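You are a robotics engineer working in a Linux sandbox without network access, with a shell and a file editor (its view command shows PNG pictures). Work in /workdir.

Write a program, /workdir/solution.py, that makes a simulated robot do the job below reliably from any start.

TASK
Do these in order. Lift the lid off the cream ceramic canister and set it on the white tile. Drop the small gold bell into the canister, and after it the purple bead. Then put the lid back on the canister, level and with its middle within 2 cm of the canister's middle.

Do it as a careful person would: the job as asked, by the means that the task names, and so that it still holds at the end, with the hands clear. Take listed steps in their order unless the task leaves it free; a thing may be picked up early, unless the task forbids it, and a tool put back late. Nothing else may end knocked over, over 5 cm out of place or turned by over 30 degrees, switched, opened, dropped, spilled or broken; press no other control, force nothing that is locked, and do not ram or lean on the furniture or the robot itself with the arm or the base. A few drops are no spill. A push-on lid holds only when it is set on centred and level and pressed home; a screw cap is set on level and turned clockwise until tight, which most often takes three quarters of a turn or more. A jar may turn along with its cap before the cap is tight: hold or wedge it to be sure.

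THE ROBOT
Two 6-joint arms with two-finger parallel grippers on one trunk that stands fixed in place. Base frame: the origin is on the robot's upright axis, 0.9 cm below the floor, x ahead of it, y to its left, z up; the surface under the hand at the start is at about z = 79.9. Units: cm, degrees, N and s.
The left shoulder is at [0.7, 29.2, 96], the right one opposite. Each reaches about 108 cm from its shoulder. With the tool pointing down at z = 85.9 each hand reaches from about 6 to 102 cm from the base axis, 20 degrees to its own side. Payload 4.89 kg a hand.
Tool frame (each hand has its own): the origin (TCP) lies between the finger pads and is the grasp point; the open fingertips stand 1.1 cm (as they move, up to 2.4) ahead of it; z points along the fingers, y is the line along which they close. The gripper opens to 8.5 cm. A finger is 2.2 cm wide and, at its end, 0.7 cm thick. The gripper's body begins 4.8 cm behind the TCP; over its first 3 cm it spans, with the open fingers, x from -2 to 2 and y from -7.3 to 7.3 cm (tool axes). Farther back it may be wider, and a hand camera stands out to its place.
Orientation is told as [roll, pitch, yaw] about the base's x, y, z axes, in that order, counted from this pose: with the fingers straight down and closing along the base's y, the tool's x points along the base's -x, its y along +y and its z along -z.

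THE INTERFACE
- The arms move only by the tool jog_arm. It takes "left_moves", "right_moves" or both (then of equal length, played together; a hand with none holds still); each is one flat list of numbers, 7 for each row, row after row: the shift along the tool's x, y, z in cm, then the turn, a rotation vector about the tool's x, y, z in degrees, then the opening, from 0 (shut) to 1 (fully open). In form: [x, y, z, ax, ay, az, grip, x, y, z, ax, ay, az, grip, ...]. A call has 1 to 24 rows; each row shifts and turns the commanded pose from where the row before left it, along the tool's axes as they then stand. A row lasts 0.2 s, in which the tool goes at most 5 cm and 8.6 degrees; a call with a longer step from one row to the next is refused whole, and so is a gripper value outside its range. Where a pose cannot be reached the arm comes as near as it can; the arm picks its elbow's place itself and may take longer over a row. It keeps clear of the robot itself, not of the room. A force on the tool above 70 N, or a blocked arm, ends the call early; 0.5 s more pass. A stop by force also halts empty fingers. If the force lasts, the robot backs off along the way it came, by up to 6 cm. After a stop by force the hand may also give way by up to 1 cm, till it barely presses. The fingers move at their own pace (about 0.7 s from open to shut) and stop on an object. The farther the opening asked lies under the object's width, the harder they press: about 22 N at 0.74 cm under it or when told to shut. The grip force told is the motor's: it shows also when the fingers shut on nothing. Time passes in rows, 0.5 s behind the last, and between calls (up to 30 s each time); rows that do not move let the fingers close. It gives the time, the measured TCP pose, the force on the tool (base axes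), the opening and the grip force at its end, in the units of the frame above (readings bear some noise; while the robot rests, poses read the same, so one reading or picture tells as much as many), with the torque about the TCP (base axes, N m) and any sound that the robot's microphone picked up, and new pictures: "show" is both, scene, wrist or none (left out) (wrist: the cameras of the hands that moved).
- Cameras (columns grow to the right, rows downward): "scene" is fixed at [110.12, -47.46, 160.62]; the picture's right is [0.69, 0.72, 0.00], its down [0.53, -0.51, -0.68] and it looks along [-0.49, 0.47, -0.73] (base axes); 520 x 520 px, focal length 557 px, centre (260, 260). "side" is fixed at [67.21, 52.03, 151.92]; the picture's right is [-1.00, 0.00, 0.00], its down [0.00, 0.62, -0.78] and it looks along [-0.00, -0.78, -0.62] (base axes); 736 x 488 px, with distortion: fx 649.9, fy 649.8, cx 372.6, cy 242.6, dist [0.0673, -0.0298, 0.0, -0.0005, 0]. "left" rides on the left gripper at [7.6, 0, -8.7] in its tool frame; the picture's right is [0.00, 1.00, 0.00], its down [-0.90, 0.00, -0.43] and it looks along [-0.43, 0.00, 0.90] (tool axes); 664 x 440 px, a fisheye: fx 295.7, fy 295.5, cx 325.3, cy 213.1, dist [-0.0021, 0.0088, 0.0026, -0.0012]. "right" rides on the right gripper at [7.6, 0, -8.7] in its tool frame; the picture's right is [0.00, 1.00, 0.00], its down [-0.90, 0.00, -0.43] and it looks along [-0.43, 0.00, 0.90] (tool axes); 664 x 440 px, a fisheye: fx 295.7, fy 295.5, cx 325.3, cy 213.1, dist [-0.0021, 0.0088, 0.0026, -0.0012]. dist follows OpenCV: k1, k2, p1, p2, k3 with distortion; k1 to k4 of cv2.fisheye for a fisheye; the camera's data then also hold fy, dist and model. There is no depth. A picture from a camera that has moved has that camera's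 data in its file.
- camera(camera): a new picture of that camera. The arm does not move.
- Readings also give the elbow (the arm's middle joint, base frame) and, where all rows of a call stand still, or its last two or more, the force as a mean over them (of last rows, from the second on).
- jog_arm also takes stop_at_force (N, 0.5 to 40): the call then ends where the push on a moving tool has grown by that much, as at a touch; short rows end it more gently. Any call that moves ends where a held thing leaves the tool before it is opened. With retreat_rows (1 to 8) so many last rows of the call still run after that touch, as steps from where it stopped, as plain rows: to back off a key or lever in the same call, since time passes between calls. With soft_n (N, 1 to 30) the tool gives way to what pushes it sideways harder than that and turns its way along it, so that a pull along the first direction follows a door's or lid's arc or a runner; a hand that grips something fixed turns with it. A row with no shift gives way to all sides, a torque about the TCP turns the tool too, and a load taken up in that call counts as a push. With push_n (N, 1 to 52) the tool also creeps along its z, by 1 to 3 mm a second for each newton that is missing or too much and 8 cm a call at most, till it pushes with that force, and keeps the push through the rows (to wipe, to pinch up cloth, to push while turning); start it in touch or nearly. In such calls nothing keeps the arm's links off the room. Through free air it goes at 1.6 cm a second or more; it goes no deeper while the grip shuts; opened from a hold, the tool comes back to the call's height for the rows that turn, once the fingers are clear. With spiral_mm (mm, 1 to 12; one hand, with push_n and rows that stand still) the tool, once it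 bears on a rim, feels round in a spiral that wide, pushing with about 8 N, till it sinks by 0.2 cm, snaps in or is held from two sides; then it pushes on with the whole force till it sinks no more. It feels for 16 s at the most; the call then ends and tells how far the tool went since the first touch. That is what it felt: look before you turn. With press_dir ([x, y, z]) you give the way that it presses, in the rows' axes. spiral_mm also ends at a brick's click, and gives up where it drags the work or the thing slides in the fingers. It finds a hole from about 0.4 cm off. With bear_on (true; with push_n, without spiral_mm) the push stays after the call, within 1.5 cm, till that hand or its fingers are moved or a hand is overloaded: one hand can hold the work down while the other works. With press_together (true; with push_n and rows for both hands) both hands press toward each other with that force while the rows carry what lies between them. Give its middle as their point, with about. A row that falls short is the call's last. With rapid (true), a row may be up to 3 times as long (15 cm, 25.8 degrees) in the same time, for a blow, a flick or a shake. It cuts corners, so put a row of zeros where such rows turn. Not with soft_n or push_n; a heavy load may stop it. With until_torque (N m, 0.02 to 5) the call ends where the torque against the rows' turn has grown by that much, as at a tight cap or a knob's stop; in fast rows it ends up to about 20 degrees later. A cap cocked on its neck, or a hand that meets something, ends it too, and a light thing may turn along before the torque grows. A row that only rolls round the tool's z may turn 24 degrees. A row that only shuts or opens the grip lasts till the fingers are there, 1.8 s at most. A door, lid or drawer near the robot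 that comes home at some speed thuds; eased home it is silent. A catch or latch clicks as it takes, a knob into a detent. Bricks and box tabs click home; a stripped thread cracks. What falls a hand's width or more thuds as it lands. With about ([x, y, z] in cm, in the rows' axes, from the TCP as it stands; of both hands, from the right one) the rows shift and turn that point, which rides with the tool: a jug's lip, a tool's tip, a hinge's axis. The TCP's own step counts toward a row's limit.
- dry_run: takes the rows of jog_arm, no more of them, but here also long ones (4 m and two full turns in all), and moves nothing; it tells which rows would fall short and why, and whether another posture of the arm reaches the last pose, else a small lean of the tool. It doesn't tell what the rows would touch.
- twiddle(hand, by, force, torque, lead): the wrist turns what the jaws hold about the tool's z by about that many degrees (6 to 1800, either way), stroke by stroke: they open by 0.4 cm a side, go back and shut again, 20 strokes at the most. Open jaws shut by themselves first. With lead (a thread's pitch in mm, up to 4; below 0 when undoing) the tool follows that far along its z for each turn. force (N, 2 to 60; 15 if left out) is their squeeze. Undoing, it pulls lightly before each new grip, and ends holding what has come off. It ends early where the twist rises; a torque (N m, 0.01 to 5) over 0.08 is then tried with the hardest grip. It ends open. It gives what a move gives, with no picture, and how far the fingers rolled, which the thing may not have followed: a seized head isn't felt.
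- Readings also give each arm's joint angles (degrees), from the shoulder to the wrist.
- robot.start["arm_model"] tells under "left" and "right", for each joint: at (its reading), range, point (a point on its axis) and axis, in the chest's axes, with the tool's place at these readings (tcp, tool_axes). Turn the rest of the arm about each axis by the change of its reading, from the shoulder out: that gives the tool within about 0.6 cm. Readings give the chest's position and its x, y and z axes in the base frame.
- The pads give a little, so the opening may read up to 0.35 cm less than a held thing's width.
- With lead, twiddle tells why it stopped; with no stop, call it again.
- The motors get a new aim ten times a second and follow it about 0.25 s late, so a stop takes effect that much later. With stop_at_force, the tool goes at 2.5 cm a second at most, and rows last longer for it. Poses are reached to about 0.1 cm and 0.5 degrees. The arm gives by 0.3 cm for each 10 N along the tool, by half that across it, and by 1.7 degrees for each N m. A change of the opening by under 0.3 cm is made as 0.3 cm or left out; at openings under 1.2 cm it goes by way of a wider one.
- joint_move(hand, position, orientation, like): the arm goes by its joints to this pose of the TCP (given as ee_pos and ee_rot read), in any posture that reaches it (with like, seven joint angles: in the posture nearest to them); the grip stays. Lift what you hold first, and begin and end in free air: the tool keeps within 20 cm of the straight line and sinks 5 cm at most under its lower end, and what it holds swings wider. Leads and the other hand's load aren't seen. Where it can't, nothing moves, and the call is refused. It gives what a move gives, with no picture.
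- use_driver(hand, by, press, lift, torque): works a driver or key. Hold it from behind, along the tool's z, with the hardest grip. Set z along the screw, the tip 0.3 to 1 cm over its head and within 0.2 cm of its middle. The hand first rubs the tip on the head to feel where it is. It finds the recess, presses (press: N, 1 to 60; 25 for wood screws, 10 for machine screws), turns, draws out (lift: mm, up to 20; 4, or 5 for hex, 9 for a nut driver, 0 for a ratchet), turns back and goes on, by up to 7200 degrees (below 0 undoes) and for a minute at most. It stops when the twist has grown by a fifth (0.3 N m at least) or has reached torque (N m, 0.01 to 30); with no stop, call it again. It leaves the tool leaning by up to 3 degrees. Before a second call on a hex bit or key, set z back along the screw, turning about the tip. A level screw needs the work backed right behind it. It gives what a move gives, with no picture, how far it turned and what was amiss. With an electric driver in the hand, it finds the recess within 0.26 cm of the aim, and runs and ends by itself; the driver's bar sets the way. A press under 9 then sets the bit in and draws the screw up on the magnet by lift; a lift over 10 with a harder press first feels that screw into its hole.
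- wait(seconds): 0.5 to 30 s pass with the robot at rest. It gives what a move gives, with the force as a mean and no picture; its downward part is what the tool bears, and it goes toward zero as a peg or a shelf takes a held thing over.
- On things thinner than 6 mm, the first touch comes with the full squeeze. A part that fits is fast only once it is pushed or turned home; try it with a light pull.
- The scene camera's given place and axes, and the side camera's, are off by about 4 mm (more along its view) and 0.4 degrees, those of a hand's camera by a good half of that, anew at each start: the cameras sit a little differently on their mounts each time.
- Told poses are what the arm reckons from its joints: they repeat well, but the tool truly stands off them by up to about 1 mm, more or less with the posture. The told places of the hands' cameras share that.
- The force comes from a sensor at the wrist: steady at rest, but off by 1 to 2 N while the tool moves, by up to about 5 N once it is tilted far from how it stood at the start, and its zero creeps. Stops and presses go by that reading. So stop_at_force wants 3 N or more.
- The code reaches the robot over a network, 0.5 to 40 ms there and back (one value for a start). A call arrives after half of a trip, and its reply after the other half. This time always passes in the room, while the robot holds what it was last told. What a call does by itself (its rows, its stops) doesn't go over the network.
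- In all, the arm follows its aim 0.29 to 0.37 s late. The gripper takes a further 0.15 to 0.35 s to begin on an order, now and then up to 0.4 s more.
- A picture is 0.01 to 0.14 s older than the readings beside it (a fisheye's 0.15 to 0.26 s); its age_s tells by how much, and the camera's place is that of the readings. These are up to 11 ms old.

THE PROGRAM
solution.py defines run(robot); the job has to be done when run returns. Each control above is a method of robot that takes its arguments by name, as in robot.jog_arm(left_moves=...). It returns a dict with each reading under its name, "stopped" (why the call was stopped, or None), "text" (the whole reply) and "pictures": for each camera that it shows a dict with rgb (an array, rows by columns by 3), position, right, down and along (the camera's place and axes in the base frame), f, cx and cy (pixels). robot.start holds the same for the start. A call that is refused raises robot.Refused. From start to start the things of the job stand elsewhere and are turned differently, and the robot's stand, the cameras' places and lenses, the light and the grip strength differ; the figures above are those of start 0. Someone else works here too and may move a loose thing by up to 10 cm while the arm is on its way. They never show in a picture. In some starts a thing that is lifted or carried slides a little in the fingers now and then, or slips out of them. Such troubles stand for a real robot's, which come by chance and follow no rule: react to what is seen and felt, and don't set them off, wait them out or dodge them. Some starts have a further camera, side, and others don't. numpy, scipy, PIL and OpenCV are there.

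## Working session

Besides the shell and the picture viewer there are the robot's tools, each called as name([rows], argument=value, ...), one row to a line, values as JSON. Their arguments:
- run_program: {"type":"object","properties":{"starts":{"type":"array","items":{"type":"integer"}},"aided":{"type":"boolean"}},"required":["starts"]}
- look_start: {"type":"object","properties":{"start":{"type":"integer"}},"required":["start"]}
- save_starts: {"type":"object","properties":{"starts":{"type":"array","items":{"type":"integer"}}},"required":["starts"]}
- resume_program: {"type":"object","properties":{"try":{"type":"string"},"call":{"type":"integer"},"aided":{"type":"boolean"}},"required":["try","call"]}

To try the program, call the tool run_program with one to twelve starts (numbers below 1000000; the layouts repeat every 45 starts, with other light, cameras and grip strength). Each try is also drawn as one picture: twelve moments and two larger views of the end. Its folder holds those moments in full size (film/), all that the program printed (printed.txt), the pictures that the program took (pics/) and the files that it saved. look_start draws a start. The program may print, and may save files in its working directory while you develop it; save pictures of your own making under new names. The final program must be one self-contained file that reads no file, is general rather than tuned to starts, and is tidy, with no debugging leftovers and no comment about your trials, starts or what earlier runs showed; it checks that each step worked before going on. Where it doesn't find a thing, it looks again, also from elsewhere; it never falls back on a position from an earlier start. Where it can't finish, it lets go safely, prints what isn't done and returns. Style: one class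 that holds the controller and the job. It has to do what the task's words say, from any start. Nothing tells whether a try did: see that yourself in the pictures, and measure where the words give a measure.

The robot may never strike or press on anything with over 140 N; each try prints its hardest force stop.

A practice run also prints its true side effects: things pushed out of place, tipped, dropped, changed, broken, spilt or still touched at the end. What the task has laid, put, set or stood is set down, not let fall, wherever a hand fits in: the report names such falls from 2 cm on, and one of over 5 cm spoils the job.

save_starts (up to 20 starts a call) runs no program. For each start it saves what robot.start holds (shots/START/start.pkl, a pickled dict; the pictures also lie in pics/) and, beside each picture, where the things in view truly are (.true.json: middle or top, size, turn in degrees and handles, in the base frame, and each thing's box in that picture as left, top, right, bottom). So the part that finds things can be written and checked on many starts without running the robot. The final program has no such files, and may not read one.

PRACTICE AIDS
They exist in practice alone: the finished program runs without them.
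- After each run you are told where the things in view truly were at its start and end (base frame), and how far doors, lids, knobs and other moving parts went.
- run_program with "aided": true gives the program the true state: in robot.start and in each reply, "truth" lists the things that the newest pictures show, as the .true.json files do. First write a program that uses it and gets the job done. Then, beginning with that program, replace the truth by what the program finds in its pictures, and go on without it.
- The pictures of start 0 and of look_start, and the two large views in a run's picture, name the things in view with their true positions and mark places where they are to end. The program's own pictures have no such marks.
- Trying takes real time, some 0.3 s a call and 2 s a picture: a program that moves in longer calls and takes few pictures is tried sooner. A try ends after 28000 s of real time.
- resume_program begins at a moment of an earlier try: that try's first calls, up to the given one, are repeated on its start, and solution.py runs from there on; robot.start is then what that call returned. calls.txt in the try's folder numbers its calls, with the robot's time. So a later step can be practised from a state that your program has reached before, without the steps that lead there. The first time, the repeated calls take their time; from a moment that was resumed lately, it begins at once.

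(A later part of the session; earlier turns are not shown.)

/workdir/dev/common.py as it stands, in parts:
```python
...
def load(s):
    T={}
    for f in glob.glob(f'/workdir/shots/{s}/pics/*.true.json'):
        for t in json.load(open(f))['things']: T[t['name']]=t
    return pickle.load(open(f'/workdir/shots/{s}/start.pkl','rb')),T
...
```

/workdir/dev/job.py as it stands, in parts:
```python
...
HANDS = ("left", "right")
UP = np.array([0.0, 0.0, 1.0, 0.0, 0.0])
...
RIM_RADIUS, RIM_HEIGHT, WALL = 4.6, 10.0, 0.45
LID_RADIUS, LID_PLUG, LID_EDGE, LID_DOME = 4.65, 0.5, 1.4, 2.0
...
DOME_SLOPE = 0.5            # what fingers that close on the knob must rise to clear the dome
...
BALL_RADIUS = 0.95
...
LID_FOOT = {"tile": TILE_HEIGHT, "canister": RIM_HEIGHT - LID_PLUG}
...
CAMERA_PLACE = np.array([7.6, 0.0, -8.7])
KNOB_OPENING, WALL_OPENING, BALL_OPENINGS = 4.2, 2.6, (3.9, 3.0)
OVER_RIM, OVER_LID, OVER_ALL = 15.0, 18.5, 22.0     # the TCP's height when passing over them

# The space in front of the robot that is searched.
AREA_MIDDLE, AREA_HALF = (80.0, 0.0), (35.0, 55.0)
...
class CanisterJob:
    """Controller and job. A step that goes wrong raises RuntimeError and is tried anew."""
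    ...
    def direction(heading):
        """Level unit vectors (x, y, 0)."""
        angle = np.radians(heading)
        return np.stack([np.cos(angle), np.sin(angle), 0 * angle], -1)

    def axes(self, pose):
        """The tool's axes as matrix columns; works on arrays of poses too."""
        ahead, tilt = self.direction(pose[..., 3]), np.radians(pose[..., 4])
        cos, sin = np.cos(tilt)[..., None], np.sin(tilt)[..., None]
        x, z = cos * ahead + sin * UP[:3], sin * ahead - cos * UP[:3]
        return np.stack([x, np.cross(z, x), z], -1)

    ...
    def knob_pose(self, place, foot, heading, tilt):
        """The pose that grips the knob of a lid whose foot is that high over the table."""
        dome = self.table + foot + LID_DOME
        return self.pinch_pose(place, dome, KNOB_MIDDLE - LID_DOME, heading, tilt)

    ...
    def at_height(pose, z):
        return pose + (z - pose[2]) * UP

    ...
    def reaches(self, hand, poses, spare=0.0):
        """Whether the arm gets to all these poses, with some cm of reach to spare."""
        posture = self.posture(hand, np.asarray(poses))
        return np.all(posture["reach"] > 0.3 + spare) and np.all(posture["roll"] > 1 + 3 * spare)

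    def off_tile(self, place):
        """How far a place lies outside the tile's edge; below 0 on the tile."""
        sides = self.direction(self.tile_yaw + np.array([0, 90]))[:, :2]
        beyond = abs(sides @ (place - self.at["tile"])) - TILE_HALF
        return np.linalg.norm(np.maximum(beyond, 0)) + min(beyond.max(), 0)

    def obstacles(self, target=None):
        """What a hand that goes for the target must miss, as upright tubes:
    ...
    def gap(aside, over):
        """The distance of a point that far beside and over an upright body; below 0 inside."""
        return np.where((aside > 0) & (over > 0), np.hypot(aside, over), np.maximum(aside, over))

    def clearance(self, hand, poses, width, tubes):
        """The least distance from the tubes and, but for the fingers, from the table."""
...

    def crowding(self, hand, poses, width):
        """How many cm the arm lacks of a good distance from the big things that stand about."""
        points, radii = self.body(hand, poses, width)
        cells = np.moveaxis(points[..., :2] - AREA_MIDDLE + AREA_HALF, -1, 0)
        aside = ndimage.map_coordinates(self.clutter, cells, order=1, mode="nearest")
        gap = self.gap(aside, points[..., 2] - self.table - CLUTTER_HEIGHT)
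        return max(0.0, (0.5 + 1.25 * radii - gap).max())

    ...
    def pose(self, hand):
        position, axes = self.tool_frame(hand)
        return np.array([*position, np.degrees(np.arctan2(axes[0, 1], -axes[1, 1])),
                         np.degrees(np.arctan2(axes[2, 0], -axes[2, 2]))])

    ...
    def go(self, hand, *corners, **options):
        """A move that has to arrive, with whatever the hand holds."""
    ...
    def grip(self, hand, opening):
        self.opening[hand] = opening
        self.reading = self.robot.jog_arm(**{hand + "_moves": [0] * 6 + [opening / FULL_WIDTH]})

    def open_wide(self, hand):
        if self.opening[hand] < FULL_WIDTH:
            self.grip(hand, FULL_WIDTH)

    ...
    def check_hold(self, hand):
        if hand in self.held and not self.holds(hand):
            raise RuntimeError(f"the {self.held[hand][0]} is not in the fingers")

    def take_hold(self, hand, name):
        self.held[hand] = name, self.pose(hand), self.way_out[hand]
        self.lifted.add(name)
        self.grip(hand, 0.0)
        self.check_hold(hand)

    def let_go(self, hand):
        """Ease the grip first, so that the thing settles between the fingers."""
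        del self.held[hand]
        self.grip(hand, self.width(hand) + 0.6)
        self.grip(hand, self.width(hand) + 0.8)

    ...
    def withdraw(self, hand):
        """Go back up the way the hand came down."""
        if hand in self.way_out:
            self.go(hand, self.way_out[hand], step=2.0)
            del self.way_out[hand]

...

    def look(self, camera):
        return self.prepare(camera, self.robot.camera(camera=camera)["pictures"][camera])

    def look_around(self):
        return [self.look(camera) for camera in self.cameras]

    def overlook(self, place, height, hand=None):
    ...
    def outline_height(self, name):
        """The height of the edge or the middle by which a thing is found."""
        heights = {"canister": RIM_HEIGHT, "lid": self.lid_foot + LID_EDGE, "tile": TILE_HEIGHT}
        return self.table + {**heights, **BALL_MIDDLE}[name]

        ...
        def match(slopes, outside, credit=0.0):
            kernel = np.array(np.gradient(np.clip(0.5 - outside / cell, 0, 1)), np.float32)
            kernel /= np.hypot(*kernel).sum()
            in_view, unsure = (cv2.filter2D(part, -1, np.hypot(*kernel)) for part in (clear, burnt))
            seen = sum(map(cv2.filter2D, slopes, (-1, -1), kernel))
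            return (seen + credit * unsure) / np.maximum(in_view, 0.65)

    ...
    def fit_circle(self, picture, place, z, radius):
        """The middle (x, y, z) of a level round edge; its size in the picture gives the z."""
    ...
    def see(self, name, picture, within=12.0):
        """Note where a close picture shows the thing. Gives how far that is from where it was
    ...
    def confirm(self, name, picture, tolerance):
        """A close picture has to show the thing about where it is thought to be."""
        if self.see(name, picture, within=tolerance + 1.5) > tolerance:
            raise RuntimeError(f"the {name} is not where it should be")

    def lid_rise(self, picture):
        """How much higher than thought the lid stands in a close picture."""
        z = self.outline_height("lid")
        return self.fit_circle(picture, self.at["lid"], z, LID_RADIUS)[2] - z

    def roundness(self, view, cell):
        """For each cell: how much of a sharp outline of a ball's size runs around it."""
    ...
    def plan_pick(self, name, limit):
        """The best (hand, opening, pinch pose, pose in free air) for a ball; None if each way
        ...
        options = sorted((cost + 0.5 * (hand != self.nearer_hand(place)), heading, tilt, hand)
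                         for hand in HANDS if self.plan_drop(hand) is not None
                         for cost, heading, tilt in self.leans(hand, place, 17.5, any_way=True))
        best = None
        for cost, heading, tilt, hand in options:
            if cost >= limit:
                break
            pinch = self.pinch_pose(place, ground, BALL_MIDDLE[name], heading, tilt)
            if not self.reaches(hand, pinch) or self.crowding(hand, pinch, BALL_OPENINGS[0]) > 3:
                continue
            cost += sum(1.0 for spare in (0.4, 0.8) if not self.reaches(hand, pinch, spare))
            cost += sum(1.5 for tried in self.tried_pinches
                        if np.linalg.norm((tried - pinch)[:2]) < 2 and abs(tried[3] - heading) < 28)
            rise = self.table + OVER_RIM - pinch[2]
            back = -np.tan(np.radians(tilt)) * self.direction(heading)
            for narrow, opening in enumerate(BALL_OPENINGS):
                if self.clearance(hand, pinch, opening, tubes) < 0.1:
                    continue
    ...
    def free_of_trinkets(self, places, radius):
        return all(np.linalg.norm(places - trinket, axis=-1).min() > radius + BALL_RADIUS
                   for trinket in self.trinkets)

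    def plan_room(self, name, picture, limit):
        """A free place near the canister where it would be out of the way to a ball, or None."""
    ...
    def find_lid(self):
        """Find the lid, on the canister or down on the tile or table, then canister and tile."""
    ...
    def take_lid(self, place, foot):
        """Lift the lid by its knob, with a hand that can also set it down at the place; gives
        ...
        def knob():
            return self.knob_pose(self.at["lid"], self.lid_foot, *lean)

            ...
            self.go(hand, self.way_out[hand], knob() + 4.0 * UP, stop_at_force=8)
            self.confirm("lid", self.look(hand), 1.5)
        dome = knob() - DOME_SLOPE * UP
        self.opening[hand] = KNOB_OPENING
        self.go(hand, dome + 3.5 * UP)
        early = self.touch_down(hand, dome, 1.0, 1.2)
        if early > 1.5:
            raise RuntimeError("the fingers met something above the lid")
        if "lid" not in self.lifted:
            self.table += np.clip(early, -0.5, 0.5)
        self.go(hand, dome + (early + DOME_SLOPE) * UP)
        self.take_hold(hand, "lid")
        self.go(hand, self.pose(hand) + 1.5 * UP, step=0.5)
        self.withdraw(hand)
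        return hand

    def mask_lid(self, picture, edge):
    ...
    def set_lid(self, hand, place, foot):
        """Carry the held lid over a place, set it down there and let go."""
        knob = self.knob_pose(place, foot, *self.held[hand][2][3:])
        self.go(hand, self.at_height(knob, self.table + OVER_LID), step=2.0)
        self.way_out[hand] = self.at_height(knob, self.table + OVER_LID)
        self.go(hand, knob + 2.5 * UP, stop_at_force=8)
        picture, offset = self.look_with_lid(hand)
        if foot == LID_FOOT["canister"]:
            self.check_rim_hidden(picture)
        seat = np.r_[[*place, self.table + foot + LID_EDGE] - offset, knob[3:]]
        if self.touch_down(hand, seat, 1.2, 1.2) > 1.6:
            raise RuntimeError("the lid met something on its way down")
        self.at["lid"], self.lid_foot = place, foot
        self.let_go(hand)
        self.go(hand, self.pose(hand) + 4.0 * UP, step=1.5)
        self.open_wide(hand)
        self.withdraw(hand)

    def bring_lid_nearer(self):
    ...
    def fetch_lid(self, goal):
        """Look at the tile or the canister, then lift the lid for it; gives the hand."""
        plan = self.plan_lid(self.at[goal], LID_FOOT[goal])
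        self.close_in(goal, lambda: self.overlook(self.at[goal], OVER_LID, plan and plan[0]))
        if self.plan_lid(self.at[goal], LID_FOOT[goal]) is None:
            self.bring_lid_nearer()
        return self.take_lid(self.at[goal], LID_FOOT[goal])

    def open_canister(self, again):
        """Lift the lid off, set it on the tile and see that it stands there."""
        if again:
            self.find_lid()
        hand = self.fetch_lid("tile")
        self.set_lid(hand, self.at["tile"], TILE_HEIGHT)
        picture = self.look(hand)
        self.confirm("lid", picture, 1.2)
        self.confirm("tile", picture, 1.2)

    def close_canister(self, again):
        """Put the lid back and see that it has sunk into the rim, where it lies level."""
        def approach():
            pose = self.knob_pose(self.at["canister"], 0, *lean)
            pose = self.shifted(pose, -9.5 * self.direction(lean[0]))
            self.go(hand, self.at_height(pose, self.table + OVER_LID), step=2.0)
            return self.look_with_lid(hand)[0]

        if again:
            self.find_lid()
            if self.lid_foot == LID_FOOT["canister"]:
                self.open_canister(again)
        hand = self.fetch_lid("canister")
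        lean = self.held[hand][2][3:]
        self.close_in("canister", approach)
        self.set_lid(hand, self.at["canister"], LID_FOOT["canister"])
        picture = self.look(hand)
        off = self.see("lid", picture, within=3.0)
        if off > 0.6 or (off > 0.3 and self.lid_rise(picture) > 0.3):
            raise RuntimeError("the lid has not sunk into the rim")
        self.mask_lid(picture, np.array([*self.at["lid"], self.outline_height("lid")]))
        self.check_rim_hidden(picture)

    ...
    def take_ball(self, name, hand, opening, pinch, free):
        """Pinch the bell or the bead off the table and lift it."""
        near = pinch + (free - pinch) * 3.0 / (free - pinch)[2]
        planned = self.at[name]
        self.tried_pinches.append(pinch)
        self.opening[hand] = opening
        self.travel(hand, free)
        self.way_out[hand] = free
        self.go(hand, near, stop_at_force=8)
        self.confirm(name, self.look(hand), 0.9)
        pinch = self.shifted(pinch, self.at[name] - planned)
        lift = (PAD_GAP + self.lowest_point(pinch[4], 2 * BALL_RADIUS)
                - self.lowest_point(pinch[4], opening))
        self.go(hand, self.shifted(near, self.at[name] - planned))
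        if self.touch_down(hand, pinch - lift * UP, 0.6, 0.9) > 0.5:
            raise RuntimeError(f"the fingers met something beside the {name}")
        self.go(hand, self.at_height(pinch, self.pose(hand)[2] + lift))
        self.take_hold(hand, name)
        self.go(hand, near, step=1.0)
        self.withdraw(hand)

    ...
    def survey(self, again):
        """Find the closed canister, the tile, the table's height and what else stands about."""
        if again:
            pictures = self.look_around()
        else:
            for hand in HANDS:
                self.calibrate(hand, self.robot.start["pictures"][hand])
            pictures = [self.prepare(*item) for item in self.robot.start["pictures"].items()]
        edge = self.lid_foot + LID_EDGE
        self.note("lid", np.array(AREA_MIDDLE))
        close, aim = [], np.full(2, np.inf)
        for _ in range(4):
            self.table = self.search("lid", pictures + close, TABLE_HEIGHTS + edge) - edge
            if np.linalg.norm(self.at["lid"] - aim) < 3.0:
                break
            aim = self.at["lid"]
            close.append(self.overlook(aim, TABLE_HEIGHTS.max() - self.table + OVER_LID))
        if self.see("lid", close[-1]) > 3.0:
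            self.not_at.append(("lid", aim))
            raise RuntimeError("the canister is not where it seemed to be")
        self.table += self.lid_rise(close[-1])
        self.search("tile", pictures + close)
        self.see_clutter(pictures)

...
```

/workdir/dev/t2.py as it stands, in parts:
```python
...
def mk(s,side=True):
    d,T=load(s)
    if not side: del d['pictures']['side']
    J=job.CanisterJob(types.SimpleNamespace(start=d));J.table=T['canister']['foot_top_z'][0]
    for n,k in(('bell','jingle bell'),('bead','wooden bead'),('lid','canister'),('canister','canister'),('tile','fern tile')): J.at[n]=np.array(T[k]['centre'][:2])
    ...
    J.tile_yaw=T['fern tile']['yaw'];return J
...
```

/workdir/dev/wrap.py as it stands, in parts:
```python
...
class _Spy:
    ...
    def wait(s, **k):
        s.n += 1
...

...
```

View /workdir/dev/m1.png

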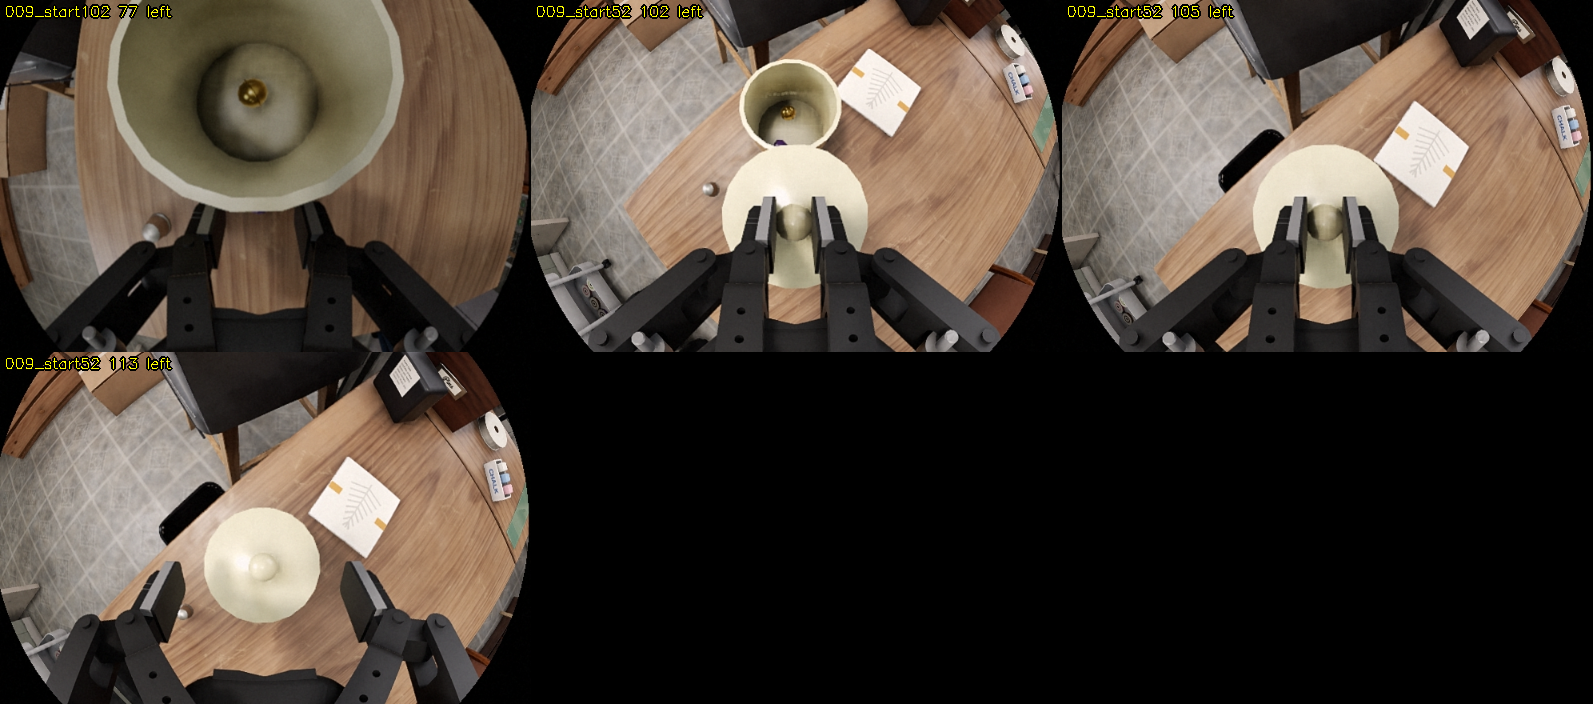

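```bash
cd /workdir/dev; cat > st.py <<'E'
import glob,re,sys,numpy as np
R=[];S=[]
for run in sorted(glob.glob('/workdir/runs/'+sys.argv[1])):
    L=open(run+'/log.txt').read().split('\n');M=[];name='lid';tab=None;T={}
    for i,l in enumerate(L):
        m=re.match(r'\s+true (.*) (\[.*\]) yaw (\S+) tilt (\S+)',l)
        if m:
            T[m[1]]=np.array(eval(m[2])+[float(m[3]),float(m[4])])
            if m[1]=='canister' and tab is None: tab=eval(m[2])[2]-5
        m=re.match(r"\* plan_pick \['(\w+)",l)
        if m: name=m[1]
        if l.startswith('* plan_lid'): name='lid'
        m=re.match(r'\s+\d+ \. \S+ (\w) (\[.*?\]) (\[.*?\]) F (\[.*?\]) w (\S+)(.*)',l)
        if m: M.append(dict(p=np.array(eval(m[2])),r=eval(m[3]),F=eval(m[4]),w=float(m[5]),s=m[6],name=name,T=dict(T)))
    G=[i for i in range(len(M)-4) if 'TOUCH' in M[i]['s'] and M[i]['w']>2.8 and M[i+2]['w']<2.5]
    for i in G:
        g=M[i+2]
        if g['name']!='lid':
            t=g['T'][{'bell':'jingle bell','bead':'wooden bead'}[g['name']]];h=np.radians(g['r'][2]+180);d=t[:2]-g['p'][:2]
            R.append((g['name'],g['w'],run.split('/')[-1],'tilt %.0f rise %.2f dF %.1f ahead %.2f side %.2f relyaw %.0f btilt %.0f'%(g['r'][1],g['p'][2]-M[i]['p'][2],g['F'][2]-M[i+1]['F'][2],d@[np.cos(h),np.sin(h)],d@[-np.sin(h),np.cos(h)],(t[3]-g['r'][2])%180,t[4]),[m['w'] for m in M[i+3:i+7]]))
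    last=[m for m in M if 'TOUCH' in m['s']][-1]
    S.append(round(float(last['p'][2]-M[G[0]+2]['p'][2]),2))
for r in sorted(R): print(*r)
print(S)
E
python3 st.py '00[789]*'; python3 st.py '005_start13' 2>&1 | head -3
```

```text
bead 1.56 009_start108 tilt 18 rise 0.35 dF 2.8 ahead 0.26 side -0.10 relyaw 136 btilt 73 [1.56, 0.0, 0.6, 1.4]
bead 1.6 007_start56 tilt 45 rise 0.20 dF 0.3 ahead 1.01 side 0.20 relyaw 73 btilt 0 [1.6, 1.6, 1.6, 1.6]
bead 1.63 007_start13 tilt 18 rise 0.28 dF -0.2 ahead 0.24 side -0.11 relyaw 33 btilt 0 [1.63, 1.63, 1.63, 1.63]
bead 1.63 008_start90 tilt 18 rise 0.29 dF -0.1 ahead 0.21 side -0.15 relyaw 25 btilt 0 [1.63, 1.63, 1.63, 1.63]
bead 1.63 009_start106 tilt 17 rise 0.27 dF 0.1 ahead 0.23 side -0.04 relyaw 160 btilt 0 [1.63, 1.63, 1.63, 1.63]
bead 1.63 009_start107 tilt 17 rise 0.25 dF 0.1 ahead 0.32 side 0.06 relyaw 28 btilt 0 [1.63, 1.63, 1.61, 1.61]
bead 1.63 009_start17 tilt 18 rise 0.28 dF -0.2 ahead 0.31 side 0.09 relyaw 28 btilt 0 [1.63, 1.63, 1.63, 1.63]
bead 1.63 009_start52 tilt 18 rise 0.25 dF 0.2 ahead 0.56 side -0.11 relyaw 75 btilt 0 [1.63, 1.63, 1.63, 1.61]
bead 1.64 008_start100 tilt 17 rise 0.22 dF 0.1 ahead 0.23 side -0.03 relyaw 31 btilt 0 [1.64, 1.64, 1.64, 1.64]
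bead 1.64 008_start98 tilt 18 rise 0.26 dF 0.0 ahead 0.28 side 0.17 relyaw 19 btilt 0 [1.64, 1.64, 1.64, 1.64]
bead 1.64 009_start103 tilt 17 rise 0.28 dF 0.0 ahead 0.33 side -0.13 relyaw 29 btilt 0 [1.64, 1.64, 1.64, 1.64]
bead 1.64 009_start108 tilt 17 rise 0.27 dF 0.1 ahead 0.17 side -0.07 relyaw 97 btilt 180 [1.64, 1.56, 1.56, 1.56]
bead 1.64 009_start53 tilt 18 rise 0.30 dF 0.3 ahead 0.27 side 0.07 relyaw 19 btilt 0 [1.64, 1.64, 1.6, 1.6]
bead 1.64 009_start62 tilt 18 rise 0.31 dF -0.1 ahead 0.35 side -0.11 relyaw 28 btilt 0 [1.64, 1.64, 1.64, 1.64]
bead 1.65 008_start91 tilt 18 rise 0.24 dF 0.4 ahead 0.22 side -0.11 relyaw 151 btilt 0 [1.65, 1.65, 1.65, 1.65]
bead 1.65 008_start94 tilt 17 rise 0.28 dF 0.1 ahead 0.31 side -0.07 relyaw 148 btilt 0 [1.65, 1.65, 1.65, 1.65]
bead 1.65 008_start95 tilt 35 rise 0.22 dF 0.2 ahead 0.55 side 0.06 relyaw 17 btilt 0 [1.65, 1.65, 1.65, 1.65]
bead 1.65 008_start97 tilt 17 rise 0.25 dF -0.1 ahead 0.29 side -0.04 relyaw 76 btilt 0 [1.65, 1.65, 1.65, 1.65]
bead 1.65 009_start109 tilt 17 rise 0.25 dF 0.4 ahead 0.24 side -0.10 relyaw 91 btilt 0 [1.65, 1.65, 1.65, 1.65]
bead 1.68 008_start101 tilt 45 rise 0.26 dF -0.4 ahead 0.92 side -0.06 relyaw 72 btilt 0 [1.68, 1.68, 1.68, 1.68]
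bead 1.83 007_start51 tilt 22 rise 0.24 dF 0.3 ahead 0.47 side -0.14 relyaw 111 btilt 0 [1.83, 1.83, 1.83, 1.83]
bead 1.84 008_start96 tilt 23 rise 0.25 dF 0.2 ahead 0.39 side -0.13 relyaw 111 btilt 0 [1.84, 1.84, 1.84, 1.84]
bead 1.84 008_start99 tilt 18 rise 0.23 dF -0.1 ahead 0.37 side -0.01 relyaw 167 btilt 0 [1.84, 1.84, 1.84, 1.84]
bead 1.85 007_start9 tilt 17 rise 0.29 dF -0.4 ahead 0.29 side 0.05 relyaw 167 btilt 0 [1.85, 1.85, 1.85, 1.85]
bead 1.87 008_start92 tilt 18 rise 0.26 dF 0.2 ahead 0.34 side -0.23 relyaw 2 btilt 0 [1.87, 1.87, 1.87, 1.87]
bead 1.87 009_start104 tilt 28 rise 0.29 dF -0.1 ahead 0.50 side -0.10 relyaw 52 btilt 0 [1.87, 1.87, 1.87, 1.87]
bead 1.88 008_start93 tilt 17 rise 0.26 dF 0.6 ahead 0.08 side 0.17 relyaw 178 btilt 0 [1.88, 1.88, 1.55, 1.55]
bead 1.88 009_start102 tilt 18 rise 0.25 dF 0.0 ahead 0.36 side -0.06 relyaw 116 btilt 0 [1.88, 1.88, 1.88, 1.88]
bead 1.88 009_start105 tilt 30 rise 0.21 dF -0.3 ahead 0.61 side -0.15 relyaw 67 btilt 0 [1.88, 1.88, 1.88, 1.88]
bell 1.18 009_start106 tilt 18 rise 0.27 dF 0.1 ahead 0.10 side -0.01 relyaw 69 btilt 0 [1.18, 1.18, 1.18, 1.18]
bell 1.19 009_start109 tilt 17 rise 0.25 dF 0.2 ahead 0.26 side -0.00 relyaw 105 btilt 0 [1.19, 1.19, 1.19, 1.19]
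bell 1.2 007_start13 tilt 18 rise 0.19 dF 0.6 ahead 0.24 side -0.14 relyaw 64 btilt 0 [1.2, 1.2, 1.2, 1.2]
bell 1.2 009_start104 tilt 18 rise 0.25 dF -0.3 ahead 0.31 side 0.02 relyaw 122 btilt 0 [1.2, 1.2, 1.2, 1.2]
bell 1.2 009_start105 tilt 17 rise 0.23 dF 0.2 ahead 0.13 side -0.09 relyaw 172 btilt 0 [1.2, 1.2, 1.2, 1.2]
bell 1.23 008_start97 tilt 17 rise 0.27 dF -0.4 ahead 0.20 side -0.01 relyaw 133 btilt 0 [1.23, 1.23, 1.23, 1.2]
bell 1.24 008_start100 tilt 18 rise 0.29 dF -0.2 ahead 0.12 side -0.04 relyaw 106 btilt 0 [1.24, 1.24, 1.24, 1.24]
bell 1.24 008_start98 tilt 18 rise 0.31 dF 0.3 ahead 0.22 side 0.16 relyaw 15 btilt 0 [1.24, 1.24, 1.24, 1.24]
bell 1.24 009_start103 tilt 17 rise 0.27 dF -0.4 ahead 0.25 side 0.02 relyaw 67 btilt 0 [1.24, 1.24, 1.21, 1.21]
bell 1.24 009_start52 tilt 20 rise 0.19 dF -0.4 ahead 0.32 side -0.12 relyaw 117 btilt 0 [1.24, 1.24, 1.24, 1.24]
bell 1.25 008_start92 tilt 17 rise 0.26 dF -0.3 ahead 0.29 side -0.04 relyaw 6 btilt 0 [1.25, 1.25, 1.2, 1.2]
bell 1.25 008_start95 tilt 17 rise 0.25 dF 0.8 ahead 0.19 side 0.13 relyaw 57 btilt 0 [1.25, 1.25, 1.25, 1.25]
bell 1.25 009_start62 tilt 32 rise 0.22 dF -0.1 ahead 0.68 side -0.25 relyaw 138 btilt 0 [1.25, 1.25, 1.25, 1.25]
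bell 1.35 008_start94 tilt 18 rise 0.26 dF 0.3 ahead 0.22 side -0.05 relyaw 161 btilt 0 [1.35, 1.35, 1.35, 1.35]
bell 1.35 008_start99 tilt 18 rise 0.22 dF 0.0 ahead 0.17 side 0.04 relyaw 135 btilt 0 [1.35, 1.35, 1.35, 1.35]
bell 1.36 007_start51 tilt 18 rise 0.23 dF 0.2 ahead 0.11 side -0.04 relyaw 21 btilt 0 [1.36, 1.36, 1.36, 1.36]
bell 1.36 007_start9 tilt 18 rise 0.25 dF 0.4 ahead 0.19 side 0.04 relyaw 136 btilt 0 [1.36, 1.36, 1.36, 1.36]
bell 1.36 008_start91 tilt 18 rise 0.29 dF -0.1 ahead 0.24 side -0.12 relyaw 139 btilt 0 [1.36, 1.36, 1.23, 1.23]
bell 1.36 009_start17 tilt 35 rise 0.21 dF 0.1 ahead 0.83 side -0.04 relyaw 138 btilt 0 [1.36, 1.36, 1.36, 1.36]
bell 1.37 008_start90 tilt 17 rise 0.32 dF 0.2 ahead 0.17 side -0.10 relyaw 99 btilt 0 [1.37, 1.2, 1.2, 1.2]
bell 1.39 009_start107 tilt 28 rise 0.22 dF 0.1 ahead 0.58 side -0.01 relyaw 147 btilt 0 [1.39, 1.39, 1.39, 1.39]
bell 1.4 007_start56 tilt 18 rise 0.25 dF 0.0 ahead 0.13 side -0.00 relyaw 84 btilt 0 [1.4, 1.4, 1.4, 1.4]
bell 1.4 008_start101 tilt 18 rise 0.31 dF 0.1 ahead 0.10 side -0.03 relyaw 83 btilt 0 [1.4, 1.4, 1.4, 1.4]
bell 1.4 008_start93 tilt 17 rise 0.26 dF -0.2 ahead 0.10 side 0.19 relyaw 33 btilt 0 [1.4, 1.4, 1.4, 1.4]
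bell 1.4 008_start96 tilt 10 rise 0.30 dF -0.1 ahead 0.04 side -0.02 relyaw 31 btilt 0 [1.4, 1.4, 1.4, 1.4]
bell 1.4 009_start102 tilt 18 rise 0.29 dF 0.0 ahead 0.17 side -0.01 relyaw 28 btilt 0 [1.4, 1.4, 1.2, 1.2]
bell 1.4 009_start108 tilt 17 rise 0.25 dF 0.2 ahead 0.14 side -0.05 relyaw 86 btilt 0 [1.4, 1.4, 1.4, 1.4]
bell 1.4 009_start53 tilt 17 rise 0.25 dF 0.1 ahead 0.15 side -0.13 relyaw 23 btilt 0 [1.4, 1.4, 1.4, 1.4]
[-0.05, 0.0, -0.1, 0.05, 0.06, -0.14, 0.01, 0.0, 0.02, 0.03, -0.13, -0.05, 0.01, -0.03, -0.03, 0.03, 0.1, 0.1, -0.03, 0.01, 0.06, -0.01, 0.0, 0.02, -0.02, 0.42, 0.02, -0.03]
bell 1.2 005_start13 tilt 18 rise 0.26 dF 0.5 ahead 0.23 side -0.05 relyaw 67 btilt 0 [1.2, 0.0, 0.6, 1.39]
[-11.81]
```

```bash
cd /workdir/dev; cp job.py job_v3.py; python3 - <<'E'
s=open('job.py').read()
def rep(a,b):
    global s
    assert s.count(a)==1,(s.count(a),a)
    s=s.replace(a,b)
rep('''    def look(self, camera):
        return''','''    def look(self, camera):
        """A new picture. A hand first comes to rest, since its pictures lag behind its readings."""
        if camera in HANDS:
            self.reading = self.robot.wait(seconds=0.5)
            self.check_hold(camera)
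        return''')
rep('''        self.lifted.add(name)
        self.grip(hand, 0.0)
        self.check_hold(hand)
''','''        self.grip(hand, 0.0)
        self.check_hold(hand)
        self.lifted.add(name)
''')
rep('''        if "lid" not in self.lifted:
            self.table += np.clip(early, -0.5, 0.5)
        self.go(hand, dome + (early + DOME_SLOPE) * UP)
        self.take_hold(hand, "lid")
''','''        self.go(hand, dome + (early + DOME_SLOPE) * UP)
        first = "lid" not in self.lifted
        self.take_hold(hand, "lid")
        if first:
            self.table += early
''')
rep('''        """Carry the held lid over a place, set it down there and let go."""''',
'''        """Carry the held lid over a place, set it down there and let go. Gives how much
        higher than due it touched."""''')
rep('''        self.at["lid"], self.lid_foot = place, foot
        self.let_go(hand)
        self.go(hand, self.pose(hand) + 4.0 * UP, step=1.5)
        self.open_wide(hand)
        self.withdraw(hand)
''','''        self.at["lid"], self.lid_foot, touch = place, foot, self.pose(hand)
        self.let_go(hand)
        self.go(hand, touch + 4.0 * UP, step=1.5)
        self.open_wide(hand)
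        self.withdraw(hand)
        return touch[2] - knob[2]
''')
rep('''            self.find_lid()
            if self.lid_foot == LID_FOOT["canister"]:
                self.open_canister(again)
        hand = self.fetch_lid("canister")
''','''            self.find_lid()
        if self.lid_foot == LID_FOOT["canister"]:
            hand = self.take_lid(self.at["canister"], self.lid_foot)
        else:
            hand = self.fetch_lid("canister")
''')
rep('''        self.set_lid(hand, self.at["canister"], LID_FOOT["canister"])
        picture = self.look(hand)
        off = self.see("lid", picture, within=3.0)
        if off > 0.6 or (off > 0.3 and self.lid_rise(picture) > 0.3):
            raise RuntimeError("the lid has not sunk into the rim")
''','''        if self.set_lid(hand, self.at["canister"], LID_FOOT["canister"]) > LID_PLUG / 2:
            raise RuntimeError("the lid has not sunk into the rim")
        picture = self.look(hand)
        self.confirm("lid", picture, 0.7)
''')
rep('''    def lid_rise(self, picture):
        """How much higher than thought the lid stands in a close picture."""
        z = self.outline_height("lid")
        return self.fit_circle(picture, self.at["lid"], z, LID_RADIUS)[2] - z

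''','')
rep('''        self.table += self.lid_rise(close[-1])
''','''        fitted = self.fit_circle(close[-1], self.at["lid"], self.table + edge, LID_RADIUS)
        self.table = fitted[2] - edge
''')
rep('''    def crowding(self, hand, poses, width):''','''    def in_sight(self, pinch):
        """Whether the canister leaves the hand camera's view of the ball free, just over it."""
        camera = pinch[:3] + self.axes(pinch) @ CAMERA_PLACE + LAST_LOOK * UP[:3]
        sight = np.linspace(camera, [*pinch[:2], self.table + BALL_RADIUS], 20)
        aside = np.linalg.norm(sight[:, :2] - self.at["canister"], axis=1) - RIM_RADIUS
        return self.gap(aside, sight[:, 2] - self.table - RIM_HEIGHT).min() > 0.6

    def crowding(self, hand, poses, width):''')
rep('''            if not self.reaches(hand, pinch) or self.crowding(hand, pinch, BALL_OPENINGS[0]) > 3:
''','''            if not (self.reaches(hand, pinch) and self.in_sight(pinch)
                    and self.crowding(hand, pinch, BALL_OPENINGS[0]) < 3):
''')
rep('''near = pinch + (free - pinch) * 3.0 / (free - pinch)[2]''','''near = pinch + (free - pinch) * LAST_LOOK / (free - pinch)[2]''')
rep('''when passing over them
''','''when passing over them
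LAST_LOOK = 3.0             # how far over its pinch the hand stops for a last look at a ball
''')
open('job.py','w').write(s)
E
cat t7.py; cat t2.py
```

```text
from t2 import *
from multiprocessing import Pool
def f(a):
    s,r,ang=a;J=mk(s);J.at['lid']=J.at['tile'];J.lid_foot=.6;n='bead';c=J.at['canister'];J.at[n]=c+r*J.direction(ang)[:2];o=''
    t=time.time()
    if np.linalg.norm(J.at[n]-J.at['lid'])<5.6: return '     -      '
    if J.plan_pick(n,J.hands_for(n),job.EASY_PICK+1) is None:
        p=J.plan_room(n);o+='R%s'%('X' if p is None else '%.0f'%np.linalg.norm(p-c))
        if p is not None: J.at['canister']=p
    q=J.plan_pick(n,J.hands_for(n))
    return '%-3s%-9s'%(o,'NONE' if q is None else '%s%d/%d'%(q[0][0],q[2][3],q[2][4]))
A=list(range(0,360,45))
with Pool(os.cpu_count()) as P:
  for s in(0,7,11,16):
    for r in(5.6,7.5):
        print(s,r,' '.join(P.map(f,[(s,r,a) for a in A])),flush=True)
from common import *
import job,time,types,sys
np.set_printoptions(precision=1,suppress=True)
def mk(s,side=True):
    d,T=load(s)
    if not side: del d['pictures']['side']
    J=job.CanisterJob(types.SimpleNamespace(start=d));J.table=T['canister']['foot_top_z'][0]
    for n,k in(('bell','jingle bell'),('bead','wooden bead'),('lid','canister'),('canister','canister'),('tile','fern tile')): J.at[n]=np.array(T[k]['centre'][:2])
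    J.P=[J.prepare(*i) for i in d['pictures'].items()];J.see_clutter(J.P)
    J.tile_yaw=T['fern tile']['yaw'];return J
if __name__=='__main__':
  ims=[]
  for s in range(20):
    J=mk(s,s%2==0);t=time.time();h,a,b=J.plan_lid(J.at['tile'],.6)[:3];o='%d lid %s %.0f %.0f'%(s,h,a,b)
    J.at['lid']=J.at['tile'];J.lid_foot=.6
    for n in('bell','bead'):
        if J.plan_pick(n,J.hands_for(n),job.EASY_PICK+1) is None:
            p=J.plan_room(n);o+=' ROOM %s'%(p if p is None else p-J.at['canister'])
            if p is not None: J.at['canister']=p
        h,w,a,b=J.plan_pick(n,J.hands_for(n));o+=' | %s %s w%.1f %s gap %.1f cr %.1f'%(n,h,w,a[3:],J.clearance(h,np.linspace(a,b,20),w,J.obstacles(n)),J.crowding(h,a,w))
    print(o,'%.1fs'%(time.time()-t))
    im=cv2.resize(np.dstack([np.clip(J.clutter*200,0,200).astype(np.uint8)]*3),None,fx=3,fy=3,interpolation=cv2.INTER_NEAREST)
    for n,r in(('canister',14),('tile',15),('bell',3),('bead',3)): c=J.at[n];cv2.circle(im,(int((c[1]+55)*3),int((c[0]-45)*3)),r,(0,120,0),1)
    ims.append(im)
  cv2.imwrite('m1.png',mont(ims,5,list(range(20))))
```

```bash
cd /workdir/dev; cat > t7.py <<'E'
import os;os.environ['OMP_NUM_THREADS']='1';os.environ['OPENBLAS_NUM_THREADS']='1'
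from t2 import *
from multiprocessing import Pool
def f(k):
    rng=np.random.default_rng(k);s=k%20;J=mk(s);J.at['lid']=J.at['tile'];J.lid_foot=.6;n=('bead','bell')[k//20%2];c=J.at['canister'];J.has_footing=lambda *a:True
    T=load(s)[1];th=np.array(T['thimble']['centre'][:2]) if 'thimble' in T else np.zeros(2);p0=J.at[n]
    while True:
        p=p0+rng.uniform(4,10)*J.direction(rng.uniform(0,360))[:2]
        J.trinkets=[th]+([J.at['bead']] if n=='bell' else [])
        if J.off_tile(p)>1.2 and np.linalg.norm(p-c)>5.8 and J.free_of_trinkets(p,1.5) and p[0]<106 and p[1]<35: break
    J.at[n]=p;o='';t=time.time();q=J.plan_pick(n,job.EASY_PICK)
    if q is None:
        r=J.plan_room(n,None,job.EASY_PICK-1)
        if r is None and J.plan_pick(n,job.HARD_PICK-4) is None: r=J.plan_room(n,None,job.HARD_PICK-5)
        o='R%s'%('X' if r is None else '%.0f'%np.linalg.norm(r-c))
        if r is not None: J.at['canister']=r
        q=J.plan_pick(n,job.HARD_PICK)
    return s,n,p,p-c,min(np.linalg.norm(p-x) for x in J.trinkets).round(1),o,'NONE' if q is None else '%s%d/%d gap %.1f'%(q[0][0],q[2][3],q[2][4],J.clearance(q[0],np.linspace(q[2],q[3],9),q[1],J.obstacles(n))),round(time.time()-t)
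if __name__=='__main__':
  with Pool(os.cpu_count()) as P: R=P.map(f,range(160),1)
  for r in R:
    if r[5] not in('','R4','R7'): print(*r)
  import collections;print(collections.Counter((r[5],r[6]=='NONE') for r in R))
E
nproc; time python3 t7.py
```

```text
2
Counter({('', False): 142, ('R4', False): 15, ('R7', False): 3})
real	1m37.279s
user	2m54.836s
sys	0m0.381s
```

```bash
cd /workdir; cat > dev/fault.py <<'E'


_run1 = run
_FAULTS = {(91.5, -6.0): ("bias", 0.5, 0), (94.0, -4.4): ("bias", 0.0, 1.0), (86.8, 17.4): ("drop", 0, 2.5), (86.8, 12.4): ("drop", 0, 5.5),
           (91.6, 4.1): ("drop", 0, 8.0), (94.7, -1.3): ("drop", 1, 10.0), (86.2, 9.3): ("relay", 0, 0), (95.0, -1.4): ("drop", 1, 3.7)}


def run(robot):
    c = [t["centre"] for t in robot.start["truth"] if t["name"] == "canister"][0]
    kind, a, b = next((v for k, v in _FAULTS.items() if np.linalg.norm(np.subtract(k, c[:2])) < 0.3), (0, 0, 0))
    calls, real, plan = [], CanisterJob.set_lid, CanisterJob.plan_lid

    def set_lid(self, hand, place, foot):
        calls.append(1)
        if kind == "bias" and len(calls) == 2:
            place = place + (a, b)
        if kind == "drop" and len(calls) == a + 1:
            way = self.at["tile"] - self.at["canister"]
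            knob = self.knob_pose(self.at["canister"] + b * way / np.linalg.norm(way), foot, *self.held[hand][2][3:])
            self.go(hand, self.at_height(knob, self.table + OVER_LID), step=2.0)
            self.grip(hand, 3.0)
            self.grip(hand, 0.0)
        return real(self, hand, place, foot)

    def plan_lid(self, place, foot):
        return None if kind == "relay" and np.linalg.norm(place - self.at["lid"]) > 38 else plan(self, place, foot)
    CanisterJob.set_lid, CanisterJob.plan_lid = set_lid, plan_lid
    print("injected:", kind, a, b)
    _run1(robot)
E
sed -i 's/ lid_rise / set_lid /' dev/wrap.py; cat dev/job.py dev/wrap.py dev/fault.py > solution.py; python3 -c "import solution"
```

```text
(no output)
```

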